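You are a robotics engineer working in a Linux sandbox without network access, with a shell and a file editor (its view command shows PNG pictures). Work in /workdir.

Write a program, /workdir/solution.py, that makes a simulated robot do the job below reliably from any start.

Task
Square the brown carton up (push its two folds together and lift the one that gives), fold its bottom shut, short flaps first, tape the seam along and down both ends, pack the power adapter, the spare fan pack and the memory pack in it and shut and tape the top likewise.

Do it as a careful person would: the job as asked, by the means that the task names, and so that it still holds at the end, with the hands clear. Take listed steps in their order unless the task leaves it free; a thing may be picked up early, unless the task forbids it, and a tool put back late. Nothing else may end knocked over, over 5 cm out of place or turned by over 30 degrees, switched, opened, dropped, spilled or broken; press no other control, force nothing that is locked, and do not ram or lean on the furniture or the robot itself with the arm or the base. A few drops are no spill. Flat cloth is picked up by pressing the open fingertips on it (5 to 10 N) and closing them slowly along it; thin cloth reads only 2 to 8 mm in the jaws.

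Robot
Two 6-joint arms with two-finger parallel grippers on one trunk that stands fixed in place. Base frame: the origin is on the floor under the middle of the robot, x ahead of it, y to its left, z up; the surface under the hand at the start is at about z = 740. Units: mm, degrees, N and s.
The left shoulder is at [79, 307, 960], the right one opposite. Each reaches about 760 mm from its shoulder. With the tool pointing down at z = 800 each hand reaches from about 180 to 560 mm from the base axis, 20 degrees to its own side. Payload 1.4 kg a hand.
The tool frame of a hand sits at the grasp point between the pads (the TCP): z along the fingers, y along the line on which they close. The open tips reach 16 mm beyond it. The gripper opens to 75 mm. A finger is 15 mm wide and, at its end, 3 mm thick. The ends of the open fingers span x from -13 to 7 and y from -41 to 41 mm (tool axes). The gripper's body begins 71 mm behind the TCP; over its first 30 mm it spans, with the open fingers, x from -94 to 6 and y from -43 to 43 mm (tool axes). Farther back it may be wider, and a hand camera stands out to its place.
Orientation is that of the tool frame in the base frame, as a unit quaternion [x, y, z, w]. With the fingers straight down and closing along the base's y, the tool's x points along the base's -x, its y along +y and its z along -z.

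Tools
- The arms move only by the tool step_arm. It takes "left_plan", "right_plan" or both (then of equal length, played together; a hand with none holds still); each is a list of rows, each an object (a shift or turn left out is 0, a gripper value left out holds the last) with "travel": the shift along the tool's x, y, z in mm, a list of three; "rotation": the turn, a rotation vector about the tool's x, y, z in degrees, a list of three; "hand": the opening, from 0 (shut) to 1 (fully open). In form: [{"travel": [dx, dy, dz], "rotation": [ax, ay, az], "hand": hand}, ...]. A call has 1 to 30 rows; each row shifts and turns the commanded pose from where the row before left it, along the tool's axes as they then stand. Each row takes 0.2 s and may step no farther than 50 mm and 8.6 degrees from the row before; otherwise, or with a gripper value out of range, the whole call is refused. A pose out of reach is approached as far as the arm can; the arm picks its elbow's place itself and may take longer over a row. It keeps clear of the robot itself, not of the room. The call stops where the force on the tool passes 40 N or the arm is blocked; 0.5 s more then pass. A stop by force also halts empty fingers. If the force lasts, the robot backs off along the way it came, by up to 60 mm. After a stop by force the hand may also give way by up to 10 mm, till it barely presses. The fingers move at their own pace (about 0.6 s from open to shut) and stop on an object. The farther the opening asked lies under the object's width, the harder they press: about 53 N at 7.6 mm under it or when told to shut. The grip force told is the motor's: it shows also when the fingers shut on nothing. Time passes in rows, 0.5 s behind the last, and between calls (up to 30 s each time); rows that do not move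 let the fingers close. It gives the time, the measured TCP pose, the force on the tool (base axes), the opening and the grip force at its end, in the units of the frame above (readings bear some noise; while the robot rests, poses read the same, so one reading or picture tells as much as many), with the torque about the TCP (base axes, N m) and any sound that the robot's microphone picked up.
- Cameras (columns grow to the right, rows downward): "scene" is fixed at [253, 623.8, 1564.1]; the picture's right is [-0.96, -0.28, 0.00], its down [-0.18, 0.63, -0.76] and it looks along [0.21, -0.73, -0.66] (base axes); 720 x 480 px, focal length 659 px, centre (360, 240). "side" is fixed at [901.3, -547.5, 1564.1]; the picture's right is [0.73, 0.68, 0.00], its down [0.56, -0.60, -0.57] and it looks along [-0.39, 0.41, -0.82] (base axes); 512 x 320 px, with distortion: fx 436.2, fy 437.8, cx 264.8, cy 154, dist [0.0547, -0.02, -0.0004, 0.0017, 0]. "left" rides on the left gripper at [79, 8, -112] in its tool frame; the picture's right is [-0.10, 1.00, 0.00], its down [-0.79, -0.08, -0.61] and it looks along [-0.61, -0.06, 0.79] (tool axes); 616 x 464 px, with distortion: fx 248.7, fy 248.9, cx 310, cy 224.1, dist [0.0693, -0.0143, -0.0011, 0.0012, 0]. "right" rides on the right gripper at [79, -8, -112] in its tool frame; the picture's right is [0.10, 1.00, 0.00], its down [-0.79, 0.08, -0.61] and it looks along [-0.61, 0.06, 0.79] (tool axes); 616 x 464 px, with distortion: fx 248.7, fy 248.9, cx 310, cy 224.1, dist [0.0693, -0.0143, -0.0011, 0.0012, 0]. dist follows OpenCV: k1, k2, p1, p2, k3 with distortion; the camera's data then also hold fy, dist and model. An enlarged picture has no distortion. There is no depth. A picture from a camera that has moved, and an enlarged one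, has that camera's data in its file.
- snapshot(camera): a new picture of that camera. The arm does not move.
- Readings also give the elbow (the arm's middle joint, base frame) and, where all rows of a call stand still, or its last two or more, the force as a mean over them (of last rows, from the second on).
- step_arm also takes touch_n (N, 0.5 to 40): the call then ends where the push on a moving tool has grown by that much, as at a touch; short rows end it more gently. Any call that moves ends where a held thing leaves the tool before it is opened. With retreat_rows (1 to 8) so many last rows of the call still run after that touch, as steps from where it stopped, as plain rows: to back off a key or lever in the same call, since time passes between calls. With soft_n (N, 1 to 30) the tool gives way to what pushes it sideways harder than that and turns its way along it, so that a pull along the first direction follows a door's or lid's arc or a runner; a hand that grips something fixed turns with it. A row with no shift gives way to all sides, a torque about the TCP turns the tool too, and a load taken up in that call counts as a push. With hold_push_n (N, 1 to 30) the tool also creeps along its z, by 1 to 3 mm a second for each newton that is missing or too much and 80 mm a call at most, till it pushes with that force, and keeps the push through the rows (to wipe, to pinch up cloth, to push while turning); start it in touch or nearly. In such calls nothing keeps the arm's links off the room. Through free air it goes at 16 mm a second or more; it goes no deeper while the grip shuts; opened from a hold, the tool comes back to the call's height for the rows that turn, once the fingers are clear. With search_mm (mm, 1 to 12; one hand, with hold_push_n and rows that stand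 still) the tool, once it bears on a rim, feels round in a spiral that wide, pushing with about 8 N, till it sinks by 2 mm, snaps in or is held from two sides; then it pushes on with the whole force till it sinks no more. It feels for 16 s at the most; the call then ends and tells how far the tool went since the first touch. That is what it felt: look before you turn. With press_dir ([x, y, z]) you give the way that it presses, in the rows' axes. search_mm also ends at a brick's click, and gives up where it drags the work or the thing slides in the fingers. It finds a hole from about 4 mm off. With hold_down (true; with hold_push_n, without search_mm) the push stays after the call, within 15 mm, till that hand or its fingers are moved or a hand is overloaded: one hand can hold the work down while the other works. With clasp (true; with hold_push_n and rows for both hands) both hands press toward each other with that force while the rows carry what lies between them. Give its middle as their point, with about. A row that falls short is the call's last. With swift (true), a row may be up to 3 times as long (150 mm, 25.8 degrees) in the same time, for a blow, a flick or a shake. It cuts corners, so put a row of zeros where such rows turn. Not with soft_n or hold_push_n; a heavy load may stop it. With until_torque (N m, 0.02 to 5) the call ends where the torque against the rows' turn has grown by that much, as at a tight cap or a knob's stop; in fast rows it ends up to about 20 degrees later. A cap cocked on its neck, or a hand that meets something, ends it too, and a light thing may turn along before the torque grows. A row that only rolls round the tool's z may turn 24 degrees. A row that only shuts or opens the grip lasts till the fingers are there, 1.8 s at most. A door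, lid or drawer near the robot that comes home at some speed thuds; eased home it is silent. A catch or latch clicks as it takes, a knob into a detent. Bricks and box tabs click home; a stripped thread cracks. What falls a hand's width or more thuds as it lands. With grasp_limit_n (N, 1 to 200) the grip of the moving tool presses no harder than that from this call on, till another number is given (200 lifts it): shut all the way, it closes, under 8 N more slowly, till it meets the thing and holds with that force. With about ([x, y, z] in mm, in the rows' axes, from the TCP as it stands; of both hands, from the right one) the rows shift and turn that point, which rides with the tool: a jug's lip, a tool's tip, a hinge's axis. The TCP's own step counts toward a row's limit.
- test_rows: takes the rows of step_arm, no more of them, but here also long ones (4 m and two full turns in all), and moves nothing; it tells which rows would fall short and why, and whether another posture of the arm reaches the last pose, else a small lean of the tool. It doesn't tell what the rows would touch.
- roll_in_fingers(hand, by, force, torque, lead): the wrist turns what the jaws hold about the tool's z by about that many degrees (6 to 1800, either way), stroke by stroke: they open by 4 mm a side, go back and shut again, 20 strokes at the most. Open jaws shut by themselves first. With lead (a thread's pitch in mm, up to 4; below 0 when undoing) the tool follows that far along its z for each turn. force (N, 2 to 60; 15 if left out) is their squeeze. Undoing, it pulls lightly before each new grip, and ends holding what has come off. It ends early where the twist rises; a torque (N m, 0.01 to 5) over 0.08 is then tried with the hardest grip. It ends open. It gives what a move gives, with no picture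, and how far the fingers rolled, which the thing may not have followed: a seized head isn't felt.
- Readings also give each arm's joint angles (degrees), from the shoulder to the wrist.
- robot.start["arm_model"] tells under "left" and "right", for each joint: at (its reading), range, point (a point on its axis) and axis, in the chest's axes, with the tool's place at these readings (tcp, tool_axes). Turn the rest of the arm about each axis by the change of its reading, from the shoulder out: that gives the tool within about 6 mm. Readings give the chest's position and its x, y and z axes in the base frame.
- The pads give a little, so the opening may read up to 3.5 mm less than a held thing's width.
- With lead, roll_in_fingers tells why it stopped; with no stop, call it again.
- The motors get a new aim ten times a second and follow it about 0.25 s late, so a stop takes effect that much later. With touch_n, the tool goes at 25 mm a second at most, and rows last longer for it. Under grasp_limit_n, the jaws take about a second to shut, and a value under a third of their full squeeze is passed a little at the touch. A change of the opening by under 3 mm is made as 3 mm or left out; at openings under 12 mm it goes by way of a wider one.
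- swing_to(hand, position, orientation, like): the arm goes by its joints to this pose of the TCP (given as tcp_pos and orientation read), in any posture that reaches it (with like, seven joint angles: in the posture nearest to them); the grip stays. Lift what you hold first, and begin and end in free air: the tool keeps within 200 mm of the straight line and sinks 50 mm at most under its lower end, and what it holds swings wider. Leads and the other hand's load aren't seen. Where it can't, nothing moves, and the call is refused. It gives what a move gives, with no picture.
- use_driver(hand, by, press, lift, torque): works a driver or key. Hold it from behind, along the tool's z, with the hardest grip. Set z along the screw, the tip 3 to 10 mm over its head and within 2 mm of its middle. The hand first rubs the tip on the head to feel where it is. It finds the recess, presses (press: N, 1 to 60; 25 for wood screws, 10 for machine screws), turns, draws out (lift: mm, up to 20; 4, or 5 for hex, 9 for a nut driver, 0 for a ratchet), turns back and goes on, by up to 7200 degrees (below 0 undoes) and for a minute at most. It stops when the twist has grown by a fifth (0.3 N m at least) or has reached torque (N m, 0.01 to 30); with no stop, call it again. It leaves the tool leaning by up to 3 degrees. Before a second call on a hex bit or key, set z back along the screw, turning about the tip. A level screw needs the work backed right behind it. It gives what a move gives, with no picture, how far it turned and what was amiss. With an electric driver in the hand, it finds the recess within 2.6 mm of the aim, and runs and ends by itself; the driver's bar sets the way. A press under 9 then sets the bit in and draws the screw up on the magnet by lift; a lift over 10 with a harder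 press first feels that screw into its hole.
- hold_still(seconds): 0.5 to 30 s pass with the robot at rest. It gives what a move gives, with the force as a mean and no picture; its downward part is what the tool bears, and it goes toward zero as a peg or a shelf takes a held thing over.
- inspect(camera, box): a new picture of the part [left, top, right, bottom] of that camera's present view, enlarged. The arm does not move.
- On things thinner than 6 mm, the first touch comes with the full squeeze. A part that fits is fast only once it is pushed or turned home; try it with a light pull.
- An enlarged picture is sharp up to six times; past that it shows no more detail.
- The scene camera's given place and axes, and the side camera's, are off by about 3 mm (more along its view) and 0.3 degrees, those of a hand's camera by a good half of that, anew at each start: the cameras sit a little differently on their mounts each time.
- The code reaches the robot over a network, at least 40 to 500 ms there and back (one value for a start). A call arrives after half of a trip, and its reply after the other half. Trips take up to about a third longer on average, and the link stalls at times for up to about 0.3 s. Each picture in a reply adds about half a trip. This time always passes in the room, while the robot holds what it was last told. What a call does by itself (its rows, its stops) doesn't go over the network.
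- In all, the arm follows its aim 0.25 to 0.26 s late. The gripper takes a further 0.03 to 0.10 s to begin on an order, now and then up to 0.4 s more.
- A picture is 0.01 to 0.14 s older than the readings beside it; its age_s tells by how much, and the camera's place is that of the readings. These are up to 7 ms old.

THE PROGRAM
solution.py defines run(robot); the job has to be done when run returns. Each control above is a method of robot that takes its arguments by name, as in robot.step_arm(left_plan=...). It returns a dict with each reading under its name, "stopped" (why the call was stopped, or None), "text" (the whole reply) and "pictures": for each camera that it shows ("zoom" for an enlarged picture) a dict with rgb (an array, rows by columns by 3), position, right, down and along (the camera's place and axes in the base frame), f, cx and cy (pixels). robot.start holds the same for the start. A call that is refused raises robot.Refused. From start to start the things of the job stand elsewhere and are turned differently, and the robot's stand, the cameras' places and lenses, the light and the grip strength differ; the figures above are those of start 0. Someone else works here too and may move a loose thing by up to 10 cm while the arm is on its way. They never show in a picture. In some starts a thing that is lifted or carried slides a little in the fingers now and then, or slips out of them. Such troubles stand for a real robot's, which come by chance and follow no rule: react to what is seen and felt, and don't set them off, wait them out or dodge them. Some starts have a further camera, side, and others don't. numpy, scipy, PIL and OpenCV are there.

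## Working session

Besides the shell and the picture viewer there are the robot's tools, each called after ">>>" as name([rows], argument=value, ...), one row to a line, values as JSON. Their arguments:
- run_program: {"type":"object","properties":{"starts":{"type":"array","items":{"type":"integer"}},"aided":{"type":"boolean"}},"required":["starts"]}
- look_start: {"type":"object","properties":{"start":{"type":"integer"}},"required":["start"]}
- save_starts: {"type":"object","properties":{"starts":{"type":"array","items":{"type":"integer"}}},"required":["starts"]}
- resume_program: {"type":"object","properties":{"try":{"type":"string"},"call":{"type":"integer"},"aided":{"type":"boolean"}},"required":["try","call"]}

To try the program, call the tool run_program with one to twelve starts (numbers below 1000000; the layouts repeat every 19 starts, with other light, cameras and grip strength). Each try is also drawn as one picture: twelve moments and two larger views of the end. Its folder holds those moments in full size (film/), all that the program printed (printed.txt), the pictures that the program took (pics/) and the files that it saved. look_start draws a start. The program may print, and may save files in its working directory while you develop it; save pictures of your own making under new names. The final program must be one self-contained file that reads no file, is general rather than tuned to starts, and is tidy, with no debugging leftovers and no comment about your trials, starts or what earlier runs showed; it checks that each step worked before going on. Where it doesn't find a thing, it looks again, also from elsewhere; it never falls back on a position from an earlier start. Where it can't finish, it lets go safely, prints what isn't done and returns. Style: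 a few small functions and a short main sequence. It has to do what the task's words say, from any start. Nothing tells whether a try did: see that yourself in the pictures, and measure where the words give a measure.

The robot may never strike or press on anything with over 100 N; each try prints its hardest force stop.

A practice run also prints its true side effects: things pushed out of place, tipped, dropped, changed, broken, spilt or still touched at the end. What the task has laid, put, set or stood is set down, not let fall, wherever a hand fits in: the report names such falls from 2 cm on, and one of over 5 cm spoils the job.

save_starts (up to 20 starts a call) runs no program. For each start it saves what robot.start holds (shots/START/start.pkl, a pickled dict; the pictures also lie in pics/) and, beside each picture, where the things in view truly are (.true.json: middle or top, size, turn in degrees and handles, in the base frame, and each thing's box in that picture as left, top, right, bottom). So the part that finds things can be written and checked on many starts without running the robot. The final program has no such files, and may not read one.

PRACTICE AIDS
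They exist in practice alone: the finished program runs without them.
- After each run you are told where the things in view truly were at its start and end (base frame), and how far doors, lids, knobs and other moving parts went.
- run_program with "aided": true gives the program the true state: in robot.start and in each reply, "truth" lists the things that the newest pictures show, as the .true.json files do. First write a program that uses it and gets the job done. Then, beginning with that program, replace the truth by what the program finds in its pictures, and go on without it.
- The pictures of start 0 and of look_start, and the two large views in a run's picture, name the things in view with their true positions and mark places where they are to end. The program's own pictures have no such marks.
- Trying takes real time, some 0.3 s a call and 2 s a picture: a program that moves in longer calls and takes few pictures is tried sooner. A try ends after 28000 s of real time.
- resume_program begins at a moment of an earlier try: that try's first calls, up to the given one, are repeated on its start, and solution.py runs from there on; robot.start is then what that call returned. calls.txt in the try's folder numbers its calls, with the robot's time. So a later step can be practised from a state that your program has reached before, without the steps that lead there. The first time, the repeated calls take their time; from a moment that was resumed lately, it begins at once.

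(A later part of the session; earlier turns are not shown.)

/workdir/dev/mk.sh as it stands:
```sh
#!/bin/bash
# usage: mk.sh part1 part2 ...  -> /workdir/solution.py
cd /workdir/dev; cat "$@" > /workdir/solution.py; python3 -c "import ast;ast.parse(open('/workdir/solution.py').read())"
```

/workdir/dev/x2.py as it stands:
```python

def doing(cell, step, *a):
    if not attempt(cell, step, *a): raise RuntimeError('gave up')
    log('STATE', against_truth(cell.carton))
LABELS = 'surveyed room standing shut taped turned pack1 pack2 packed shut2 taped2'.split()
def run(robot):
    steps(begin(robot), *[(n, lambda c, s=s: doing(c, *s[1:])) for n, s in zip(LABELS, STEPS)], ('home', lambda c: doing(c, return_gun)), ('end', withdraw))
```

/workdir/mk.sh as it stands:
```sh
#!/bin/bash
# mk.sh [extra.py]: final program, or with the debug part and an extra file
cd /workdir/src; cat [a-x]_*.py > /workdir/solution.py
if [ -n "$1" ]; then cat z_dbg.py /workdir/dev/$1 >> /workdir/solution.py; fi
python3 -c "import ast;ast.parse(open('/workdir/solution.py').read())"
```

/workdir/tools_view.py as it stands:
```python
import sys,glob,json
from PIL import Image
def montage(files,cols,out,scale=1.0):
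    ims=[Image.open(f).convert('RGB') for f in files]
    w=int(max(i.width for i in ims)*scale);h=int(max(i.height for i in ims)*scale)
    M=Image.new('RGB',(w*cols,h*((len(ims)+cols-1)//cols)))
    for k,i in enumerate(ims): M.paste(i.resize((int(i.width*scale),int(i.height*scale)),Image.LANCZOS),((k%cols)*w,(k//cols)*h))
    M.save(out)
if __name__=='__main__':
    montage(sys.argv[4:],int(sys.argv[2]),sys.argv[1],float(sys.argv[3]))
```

View /workdir/v/a.png

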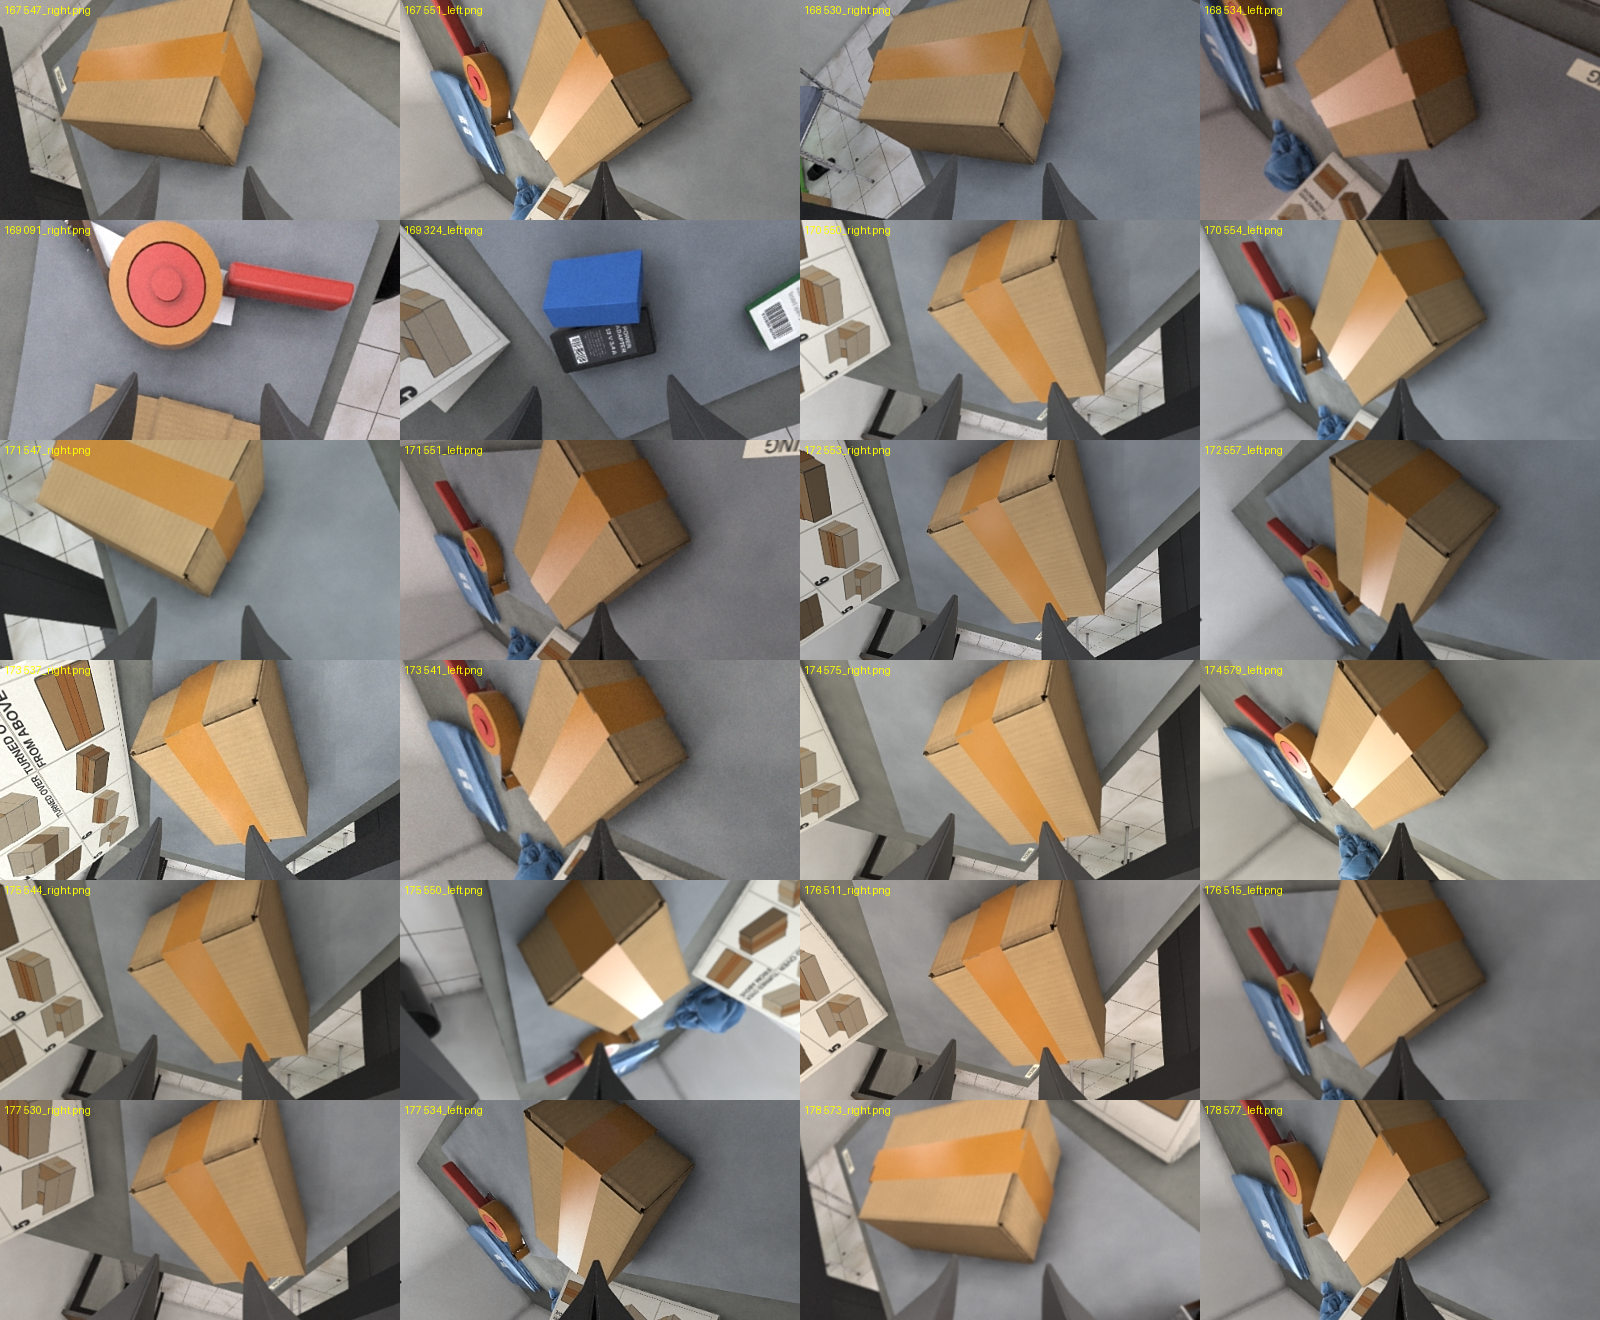

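```bash
cd /workdir && d=runs/116_start169/pics; python3 tools_view.py v/a.png 4 0.7 $d/007_scene.png $d/036_left.png $d/041_left.png $d/044_left.png $d/048_left.png $d/054_left.png $d/109_left.png $d/111_left.png; grep -n "def black_colours" -B2 -A10 src/c_vision.py; grep -n "^def likely_places" -A34 src/c_vision.py
```

```text
100-
101-
102:def black_colours(view):
103-    r, g, b = view.tint()
104-    dark = ramp(-np.maximum(np.maximum(r, g), b), 0.15, 1.0)
105-    return dark, dark
106-
107-
108-def printed_colours(view, ink):
109-    r, g, b = view.tint()
110-    return np.maximum(ink, np.maximum(ramp(r + g + b, 0.2, 1.4), ramp(r - b, 0.04, 0.25))), ink
111-
112-
199:def likely_places(view, thing, middle, values, reach, cell_size=4):
200-    """The best few places for a thing: its outline is slid over the picture as that falls on the level of its middle."""
201-    likeness, mark = thing.colours(view)
202-    steps = np.arange(-reach - thing.radius - 30, reach + thing.radius + 30, cell_size)
203-    grid = middle[:3, 3] + lattice(steps, steps, 0)
204-    pixels = view.project(grid)
205-    free = sample(view.free, pixels) * (apply(inv(view.place), grid)[..., 2] > 30)
206-    evidence, marked = ((sample(image, pixels) * free).astype(np.float32) for image in (likeness - 0.5, mark))
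207-    distance = np.linalg.norm(grid - middle[:3, 3], axis=-1)
208-    allowed = thing.cell.on_board(grid, -130 if thing.fallen else -30) & (distance < reach)
209-    turns, scores = [nudged(middle, np.r_[np.zeros(5), yaw]) for yaw in thing.yaws], []
210-    for T in turns:
211-        stamp = np.zeros((int(2 * thing.radius + 120) // cell_size | 1,) * 2, np.float32)
212-        for part in thing.parts(values)[:thing.outlined]:
213-            rays = apply(T, part) - view.place[:3, 3]
214-            shadow = view.place[:3, 3] + rays * (middle[2, 3] - view.place[2, 3]) / np.minimum(rays[:, 2:], -20) - middle[:3, 3]
215-            cv2.fillConvexPoly(stamp, cv2.convexHull(np.int32(np.round(shadow[:, :2] / cell_size + len(stamp) // 2))), 1)
216-        areas = stamp, stamp - cv2.erode(stamp, np.ones((7, 7))), cv2.dilate(stamp, np.ones((7, 7))) - stamp
217-        whole, inner, outer = (area / max(area.sum(), 1) for area in areas)
218-        edged, filled = cv2.filter2D(evidence, -1, inner - outer, borderType=0), cv2.filter2D(marked, -1, whole, borderType=0)
219-        scores.append(np.where(allowed & (filled > 0.08), edged + filled - 0.03 * distance / reach, -1))
220-    scores, places = np.array(scores), []
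221-    while len(places) < 4 and scores.max() > 0.15:
222-        k, row, column = np.unravel_index(scores.argmax(), scores.shape)
223-        places.append(pose(grid[row, column], turns[k][:3, :3]))
224-        scores[max(k - 1, 0):k + 2, max(row - 6, 0):row + 7, max(column - 6, 0):column + 7] = -1
225-    return places
226-
227-
228-# ---------------------------------------------------------------- the things
229-
230-TOP = 748.0
231-FOUND = np.array([20, 20, 0.7, 0.4, 0.4, 10])
232-ROLLER = np.array([141.5, -50.5, 0])
233-LYING = np.array([[0, 0, -1.0], [1, 0, 0], [0, -1, 0]])
```

View /workdir/v/a.png

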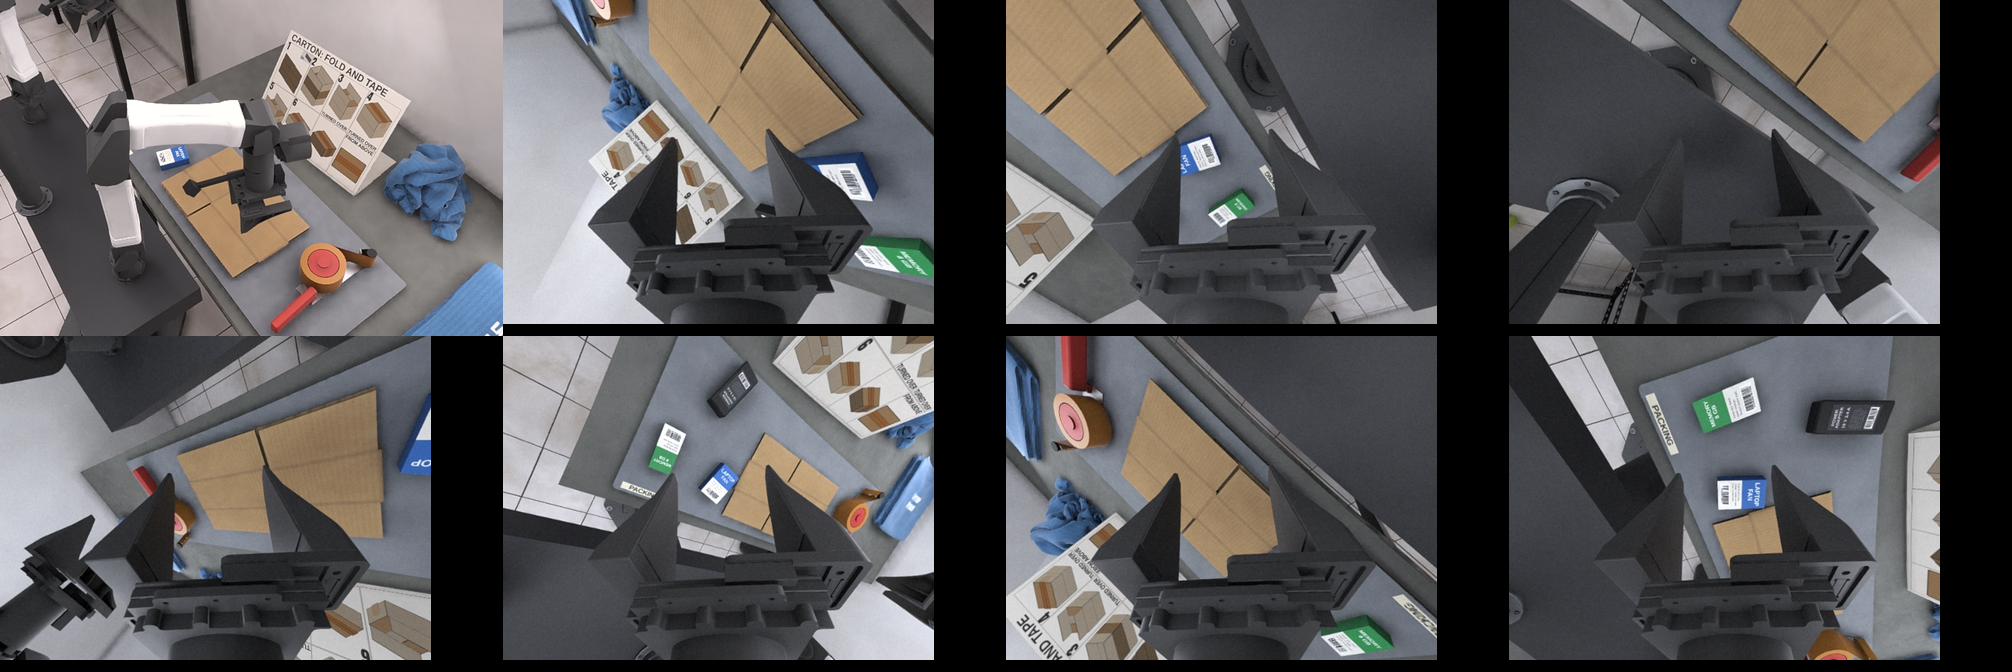

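```bash
cd /workdir && ./mk.sh x2.py
```

```text
(no output)
```

>>> run_program(starts=[169,170], aided=true)

```text
start 169: the program ran to its end; ended at 682 s after 322 calls; force stops 0; side effects: none; picture: runs/117_start169/film.png
truly, at the start (base frame, mm): brown carton middle [380.0, -155.0, 750.0], turned -90.0 degrees; power adapter middle [521.0, 80.0, 763.0], turned 72.0 degrees; brown carton inside top [340.0, -155.0, 826.0], turned -90.0 degrees; spare fan pack middle [333.0, 8.0, 761.0], turned -106.0 degrees; memory pack middle [347.0, 149.0, 758.0], turned 93.0 degrees; brown carton back bottom flap middle [296.0, -305.0, 759.0], turned to 0.0 degrees (shut 90.0, open 0.0); brown carton back wall middle [380.0, -305.0, 759.0], turned to 178.0 degrees (shut 90.0, open 0.0); brown carton front bottom flap middle [296.0, -155.0, 750.0], turned to 0.0 degrees (shut 90.0, open 0.0); brown carton left bottom flap middle [300.0, -120.0, 756.0], turned to 0.0 degrees (shut 90.0, open 0.0); grey work board middle [410.0, -230.0, 744.0], turned -90.0 degrees; brown carton right bottom flap middle [300.0, -340.0, 752.0], turned to -0.0 degrees (shut 90.0, open 0.0); brown carton left wall middle [380.0, -120.0, 756.0], turned to 2.0 degrees (shut 90.0, open 0.0); brown carton right wall middle [380.0, -340.0, 752.0], turned to 2.0 degrees (shut 90.0, open 0.0); brown carton back top flap middle [464.0, -305.0, 759.0], turned to 0.0 degrees (shut 90.0, open 0.0); brown carton front top flap middle [464.0, -155.0, 750.0], turned to 0.0 degrees (shut 90.0, open 0.0); brown carton left top flap middle [460.0, -120.0, 756.0], turned to 0.0 degrees (shut 90.0, open 0.0)
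truly, at the end (base frame, mm): power adapter middle [525.0, 93.0, 763.0], turned 69.0 degrees; brown carton inside top [340.0, -155.0, 826.0], turned -90.0 degrees; spare fan pack middle [497.0, 30.0, 761.0], turned -115.0 degrees; memory pack middle [347.0, 149.0, 758.0], turned 93.0 degrees; brown carton right bottom flap middle [300.0, -340.0, 752.0], turned to -0.0 degrees (shut 90.0, open 0.0); brown carton back bottom flap middle [296.0, -305.0, 759.0], turned to 0.0 degrees (shut 90.0, open 0.0); brown carton right wall middle [380.0, -340.0, 752.0], turned to 2.0 degrees (shut 90.0, open 0.0); brown carton back wall middle [380.0, -305.0, 759.0], turned to 178.0 degrees (shut 90.0, open 0.0); red tape gun middle [406.0, -538.0, 777.0], turned 6.0 degrees; brown carton right top flap middle [460.0, -340.0, 752.0], turned to -0.0 degrees (shut 90.0, open 0.0); brown carton back top flap middle [464.0, -305.0, 759.0], turned to 0.0 degrees (shut 90.0, open 0.0); grey work board middle [410.0, -230.0, 744.0], turned -90.0 degrees; brown carton front bottom flap middle [296.0, -155.0, 750.0], turned to 0.0 degrees (shut 90.0, open 0.0); brown carton left bottom flap middle [300.0, -120.0, 756.0], turned to 0.0 degrees (shut 90.0, open 0.0); brown carton left wall middle [380.0, -120.0, 756.0], turned to 2.0 degrees (shut 90.0, open 0.0); brown carton front top flap middle [464.0, -155.0, 750.0], turned to 0.0 degrees (shut 90.0, open 0.0)
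truly, parts that move: brown carton back bottom flap turns from 90 (shut) to 0 (open) degrees: 0 at the start, 0 to 0 on the way, 0 at the end; brown carton back wall turns from 90 (shut) to 0 (open) degrees: 178 at the start, 178 to 178 on the way, 178 at the end; brown carton front bottom flap turns from 90 (shut) to 0 (open) degrees: 0 at the start, 0 to 0 on the way, 0 at the end; brown carton left bottom flap turns from 90 (shut) to 0 (open) degrees: 0 at the start, 0 to 0 on the way, 0 at the end; brown carton right bottom flap turns from 90 (shut) to 0 (open) degrees: -0 at the start, -0 to -0 on the way, -0 at the end; brown carton left wall turns from 90 (shut) to 0 (open) degrees: 2 at the start, 2 to 2 on the way, 2 at the end; brown carton right wall turns from 90 (shut) to 0 (open) degrees: 2 at the start, 2 to 2 on the way, 2 at the end; brown carton back top flap turns from 90 (shut) to 0 (open) degrees: 0 at the start, 0 to 0 on the way, 0 at the end
Trouble: the power adapter is not found.
Trouble: a move was stopped: out of reach.
Trouble: a move was stopped: out of reach.
Trouble: the fan pack is not gripped.
Trouble: the fan pack is not gripped.
Trouble: the fan pack is not gripped.
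Trouble: the fan pack lies where it cannot be gripped.
Trouble: the power adapter is not found.

start 170: the program ran to its end; ended at 1140 s after 494 calls; force stops 0; side effects: none; picture: runs/117_start170/film.png
truly, at the start (base frame, mm): brown carton middle [430.0, -105.0, 750.0], turned -90.0 degrees; power adapter middle [605.0, 129.0, 763.0], turned -88.0 degrees; brown carton inside top [390.0, -105.0, 826.0], turned -90.0 degrees; spare fan pack middle [354.0, 84.0, 761.0], turned -59.0 degrees; memory pack middle [545.0, 238.0, 758.0], turned -17.0 degrees; brown carton back bottom flap middle [346.0, -255.0, 759.0], turned to 0.0 degrees (shut 90.0, open 0.0); brown carton back wall middle [430.0, -255.0, 759.0], turned to 178.0 degrees (shut 90.0, open 0.0); brown carton front bottom flap middle [346.0, -105.0, 750.0], turned to 0.0 degrees (shut 90.0, open 0.0); grey work board middle [460.0, -180.0, 744.0], turned -90.0 degrees; brown carton left bottom flap middle [350.0, -70.0, 756.0], turned to 0.0 degrees (shut 90.0, open 0.0); brown carton back top flap middle [514.0, -255.0, 759.0], turned to 0.0 degrees (shut 90.0, open 0.0); brown carton left wall middle [430.0, -70.0, 756.0], turned to 2.0 degrees (shut 90.0, open 0.0); brown carton front top flap middle [514.0, -105.0, 750.0], turned to 0.0 degrees (shut 90.0, open 0.0); brown carton left top flap middle [510.0, -70.0, 756.0], turned to 0.0 degrees (shut 90.0, open 0.0); red tape gun middle [456.0, -488.0, 777.0], turned 6.0 degrees
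truly, at the end (base frame, mm): brown carton middle [482.0, -68.0, 795.0], turned -47.0 degrees; power adapter middle [425.0, -184.0, 770.0], turned -135.0 degrees; brown carton inside top [426.0, -119.0, 756.0], turned -47.0 degrees; memory pack middle [480.0, -148.0, 791.0], turned -138.0 degrees; red tape gun middle [454.0, -492.0, 777.0], turned 5.0 degrees; brown carton back wall middle [370.0, -172.0, 795.0], turned to 90.5 degrees (shut 90.0, open 0.0); brown carton back top flap middle [398.0, -147.0, 841.0], turned to 90.2 degrees (shut 90.0, open 0.0); brown carton right top flap middle [476.0, -174.0, 837.0], turned to 89.9 degrees (shut 90.0, open 0.0); brown carton right wall middle [502.0, -202.0, 795.0], turned to 89.5 degrees (shut 90.0, open 0.0); brown carton back bottom flap middle [398.0, -147.0, 750.0], turned to 90.0 degrees (shut 90.0, open 0.0); grey work board middle [461.0, -181.0, 744.0], turned -90.0 degrees; brown carton front top flap middle [454.0, -93.0, 841.0], turned to 90.3 degrees (shut 90.0, open 0.0); brown carton left top flap middle [376.0, -65.0, 834.0], turned to 94.8 degrees (shut 90.0, open 0.0); brown carton left wall middle [351.0, -38.0, 795.0], turned to 89.5 degrees (shut 90.0, open 0.0); brown carton left bottom flap middle [377.0, -65.0, 754.0], turned to 91.3 degrees (shut 90.0, open 0.0); brown carton front bottom flap middle [454.0, -93.0, 750.0], turned to 90.0 degrees (shut 90.0, open 0.0)
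truly, parts that move: brown carton back bottom flap turns from 90 (shut) to 0 (open) degrees: 0 at the start, -13.3 to 90.3 on the way, 90 at the end; brown carton back wall turns from 90 (shut) to 0 (open) degrees: 178 at the start, 45 to 178 on the way, 90.5 at the end; brown carton front bottom flap turns from 90 (shut) to 0 (open) degrees: 0 at the start, -5.5 to 90.6 on the way, 90 at the end; brown carton left bottom flap turns from 90 (shut) to 0 (open) degrees: 0 at the start, 0 to 172 on the way, 91.3 at the end; brown carton back top flap turns from 90 (shut) to 0 (open) degrees: 0 at the start, -0.1 to 90.5 on the way, 90.2 at the end; brown carton left wall turns from 90 (shut) to 0 (open) degrees: 2 at the start, 2 to 135 on the way, 89.5 at the end; brown carton front top flap turns from 90 (shut) to 0 (open) degrees: 0 at the start, -8 to 90.3 on the way, 90.3 at the end; brown carton left top flap turns from 90 (shut) to 0 (open) degrees: 0 at the start, 0 to 172 on the way, 94.8 at the end
```

```bash
cd /workdir && grep -n "adapter\|TROUBLE\|CHECKP" runs/117_start169/log.txt | head -50 | cut -c1-130; grep -n -B8 -A6 "TROUBLE" runs/117_start170/log.txt | cut -c1-170
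```

```text
5:see5 scene power adapter NO
10:see10 right power adapter NO
14:see14 right power adapter NO
17:see17 right power adapter NO
20:see20 right power adapter NO
22:see22 right power adapter NO
25:see25 left power adapter 0.93/38 d3.6 err -314,-163,0 17.9
33:see33 left power adapter NO
34:see34 left power adapter NO
35:see35 scene power adapter 0.73/36 d14.1 err -314,-359,8 18.4
36:see36 left power adapter NO
37:see37 left power adapter NO
38:see38 scene power adapter 0.73/36 d13.9 err -315,-360,8 18.4
39:see39 left power adapter NO
40:see40 left power adapter NO
41:see41 scene power adapter 0.73/36 d13.1 err -315,-360,8 18.5
42:see42 left power adapter 0.81/38 d7.0 err -329,-29,9 15.2
43:see43 left power adapter NO
44:see44 scene power adapter NO
45:TROUBLE the power adapter is not found < find survey doing steps <module>
46:PRINT Trouble: the power adapter is not found.
68:see66 left power adapter NO
69:see67 left power adapter NO
70:see68 scene power adapter 0.71/34 d12.6 err -315,-333,8 18.2
71:see69 left power adapter NO
72:see70 left power adapter NO
73:see71 scene power adapter 0.71/34 d12.4 err -315,-334,8 18.3
74:see72 left power adapter 1.00/26 d5.1 err -332,-66,10 18.1
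77:CHECKPOINT surveyed 103 t 221.8
96:TROUBLE a move was stopped: out of reach < go approach take park make_room
115:see84 scene power adapter NO
116:see85 left power adapter NO
117:see86 left power adapter 0.90/52 d2.0 err -334,-57,6 17.9
119:TROUBLE a move was stopped: out of reach < go approach take park make_room
136:TROUBLE the fan pack is not gripped < take park make_room doing steps
153:TROUBLE the fan pack is not gripped < take park make_room doing steps
168:TROUBLE the fan pack is not gripped < take park make_room doing steps
179:TROUBLE the fan pack lies where it cannot be gripped < best_hold approach take park make_room
198:see120 scene power adapter NO
199:see121 left power adapter NO
200:see122 left power adapter 0.78/53 d19.2 err -316,-15,6 21.1
201:see123 left power adapter NO
202:see124 scene power adapter 0.73/37 d14.4 err -317,-435,8 21.0
203:see125 left power adapter NO
204:see126 left power adapter NO
205:see127 scene power adapter 0.71/36 d12.8 err -317,-437,8 21.1
206:see128 left power adapter NO
207:see129 left power adapter NO
208:see130 scene power adapter 0.73/37 d11.4 err -317,-438,8 21.2
209:see131 left power adapter NO
```

```bash
cd /workdir && ls && wc -l src/* && cat mk.sh && cat src/d_cell.py
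```

```text
dev
ed.py
last.sh
log.sh
mk.sh
pics
pics.sh
rep.sh
rr.sh
runs
shots
solution.py
src
start0
tools_view.py
v
   216 src/a_geo.py
   219 src/b_rig.py
   390 src/c_vision.py
   134 src/d_cell.py
   153 src/e_look.py
   136 src/f_square.py
    85 src/f_turn.py
   143 src/g_flaps.py
   270 src/h_pack.py
   204 src/i_tape.py
    58 src/j_main.py
   151 src/z_dbg.py
  2159 total
#!/bin/bash
# mk.sh [extra.py]: final program, or with the debug part and an extra file
cd /workdir/src; cat [a-x]_*.py > /workdir/solution.py
if [ -n "$1" ]; then cat z_dbg.py /workdir/dev/$1 >> /workdir/solution.py; fi
python3 -c "import ast;ast.parse(open('/workdir/solution.py').read())"


# ---------------------------------------------------------------- the work cell

BOARD_SHAPE = [block((-180, y, -1), (180, y + 220, 0)) for y in (-440, -220, 0, 220)]
PACKS = (('fan pack', blue_colours, (85, 56, 26)), ('power adapter', black_colours, (108, 46, 30)), ('memory pack', green_colours, (92, 44, 20)))
FELL_SHORT = r'(\w+) hand out of reach.*?row (\d+).*?short by ([\d.]+) mm'
RAN_EMPTY = r'row (\d+) \((\w+).*left the tool'


class Cell:
    """The robot and the things before it."""

    def __init__(self, robot):
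        self.robot, self.last, self.gun_home = robot, robot.start, None
        self.dice = np.random.default_rng(0)
        self.arms = {name: Arm(self, name) for name in SIDE}
        self.left, self.right, self.scene = self.arms['left'], self.arms['right'], SceneCamera()
        self.board = Thing(self, 'board', board_colours, BOARD_SHAPE, range(-12, 13, 4))
        self.carton, self.gun = Carton(self), Gun(self)
        self.packs = [Thing(self, name, colours, [CORNERS * size / 2], range(0, 180, 15), 1.0) for name, colours, size in PACKS]
        self.belief = Belief()
        for eye in (self.left, self.right, self.scene):
            self.belief.reset(eye, eye.SPREAD)
        for thing in [self.board, self.carton, self.gun] + self.packs:
            self.belief.reset(thing, np.r_[FOUND, np.full(len(thing.values), 2.0)])

    def send(self, paths, widths, options):
        """One call of the robot. It ends at a row that falls short, and after a stop both arms aim at where they are."""
        aims = {arm: arm.aims(path) for arm, path in paths.items()}
        try:
            self.last = self.robot.step_arm(**{arm.name + '_plan': plan_for(aims[arm], widths.get(arm)) for arm in aims}, **options)
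        except self.robot.Refused as refusal:
            raise Trouble(f'a move was refused: {refusal}')
        short = {name: (int(row), float(lack)) for name, row, lack in re.findall(FELL_SHORT, self.last['text'])}
        row = min([row for row, _ in short.values()], default=-1)
        for arm, T in aims.items():
            share = short[arm.name][1] / (math.dist(T[row, :3, 3], T[row - 1, :3, 3]) + 0.01) if arm.name in short else 0
            arm.was_told(between(T[row], T[row - 1], min(share, 1)))
        for arm in self.arms.values() if self.last['stopped'] else ():
            arm.was_told(arm.reading)
        return self.last['stopped'] or ('out of reach' if short else '')

    def play(self, paths, widths, **options):
        """Run equally long paths of joint angles, one set a row. A stop is trouble, unless it only tells that jaws ran empty as meant."""
        if joint_margin(np.array(list(paths.values()))).min() < 0:
            raise Trouble('a hand cannot reach its aim')
        first = 0
        while first < len(next(iter(paths.values()))):
            stop = self.send({arm: path[first:first + 30] for arm, path in paths.items()}, widths, options)
            emptied = re.search(RAN_EMPTY, stop)
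            for arm in self.arms.values():
                if arm.held and (emptied and emptied[2] == arm.name or arm.held is not self.carton and arm.width < 8):
                    arm.lose_hold()
            if stop and not emptied:
                raise Trouble(f'a move was stopped: {stop}')
            first += int(emptied[1]) - 1 if emptied else 30

    def move(self, goals, step=30.0, turn=7.0, widths=None, **options):
        """Move one or both hands straight through the poses given for them."""
        paths = {arm: [arm.aim] for arm in goals}
        for poses in zip(*goals.values()):
            legs = [(path, path[-1], T) for path, T in zip(paths.values(), poses)]
            rows = int(max(rows_between(A, B, step, turn) for _, A, B in legs)) + 1
            for path, A, B in legs:
                path += [between(A, B, (k + 1) / rows) for k in range(rows)]
        self.play({arm: arm.joints(np.array(path[1:])) for arm, path in paths.items()}, widths or {}, **options)

    def loose_things(self):
        held = [arm.held for arm in self.arms.values()]
        return [thing for thing in [self.carton, self.gun] + self.packs if thing.place is not None and thing not in held]

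    def obstacles(self, but=()):
        """Boxes round the table, the robot's stand, the card that leans behind the board, and the things."""
        boxes = [box_around(np.eye(4), points) for points in (block((-500, -2000, 0), (2000, 2000, TOP)), BEAM, POLE)]
        if self.board.place is not None:
            foot = pose((290 if self.gun.fallen else 197, 0, 0), rot(Y, 24))
            boxes.append(box_around(self.board.place @ foot, block((0, -230, -50), (300, 450, 380))))
        return boxes + [thing.box() for thing in self.loose_things() if thing not in but]

    def on_board(self, points, margin):
        if self.board.place is None:
            return np.ones(np.shape(points)[:-1], bool)
        return (np.abs(apply(inv(self.board.place), points)[..., :2]) < (180 - margin, 440 - margin)).all(-1)

    def view(self, eye):
        self.last = {**self.last, **self.robot.snapshot(camera=eye.name)}
        return self.prepared(eye, self.last['pictures'][eye.name])

    def prepared(self, eye, picture):
        """The view of a picture, with the robot marked in it and the board's colour taken from it."""
        view = View(eye, picture)
        view.hide(BEAM, 2)
        for arm in self.arms.values():
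            view.hide_arm(arm)
            if arm.held is not None:
                arm.held.place = arm.place @ inv(arm.hold)
        view.inside = view.free
        return view

    def single_out(self, view, thing):
        view.free = view.inside.copy()
        for other in [self.carton] if thing is self.gun else [self.carton, self.gun] + self.packs:
            if other is not thing and other.place is not None:
                view.hide(apply(other.place, other.skin()), 3)
        if self.board.place is not None:
            pixels = view.project(apply(self.board.place, lattice(range(-160, 161, 16), range(-420, 421, 20), 0)))
            colours = sample(view.rgb, pixels)[sample(view.free, pixels) > 0.99]
            if len(colours) > 10:
                view.ground = commonest(colours)

    def see(self, view, thing, near=None, reach=160):
        """Measure a thing in a view, and search round about if it is not clearly where it was believed.

        Returns how far off the thing may still be, as seen from that camera: without bound if it was not seen."""
        self.single_out(view, thing)
        guesses = [] if thing.place is None else [(thing.place, thing.values)] + thing.guesses
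        fits = self.belief.best_fits(view, thing, guesses)
        if reach and (not fits or thing.guesses and fits[0][0].share < 0.9):
            before = self.belief.covariance.copy()
            self.belief.loosen(thing, FOUND)
            fits = self.belief.best_fits(view, thing, [fit[1:] for fit in fits] + [
                (T, values) for place, values in guesses or [(near, thing.values)]
                for T in likely_places(view, thing, place if near is None or thing.guesses else near, values, reach)]) or fits
            if not fits:
                self.belief.covariance = before
        if not fits:
            return math.inf
        (fit, thing.place, thing.values), *rivals = fits
        self.belief.update(view, thing, fit)
        rivals = [(nudged(place, rival.change), values + rival.change[6:]) for rival, place, values in rivals]
        thing.guesses = [rival for rival in rivals if thing.offset(*rival) > 25][:3]
        x, y, *_, yaw = np.diag(fit.covariance)[:6]
        return math.sqrt(x + y + yaw * (thing.radius / 57) ** 2)
```

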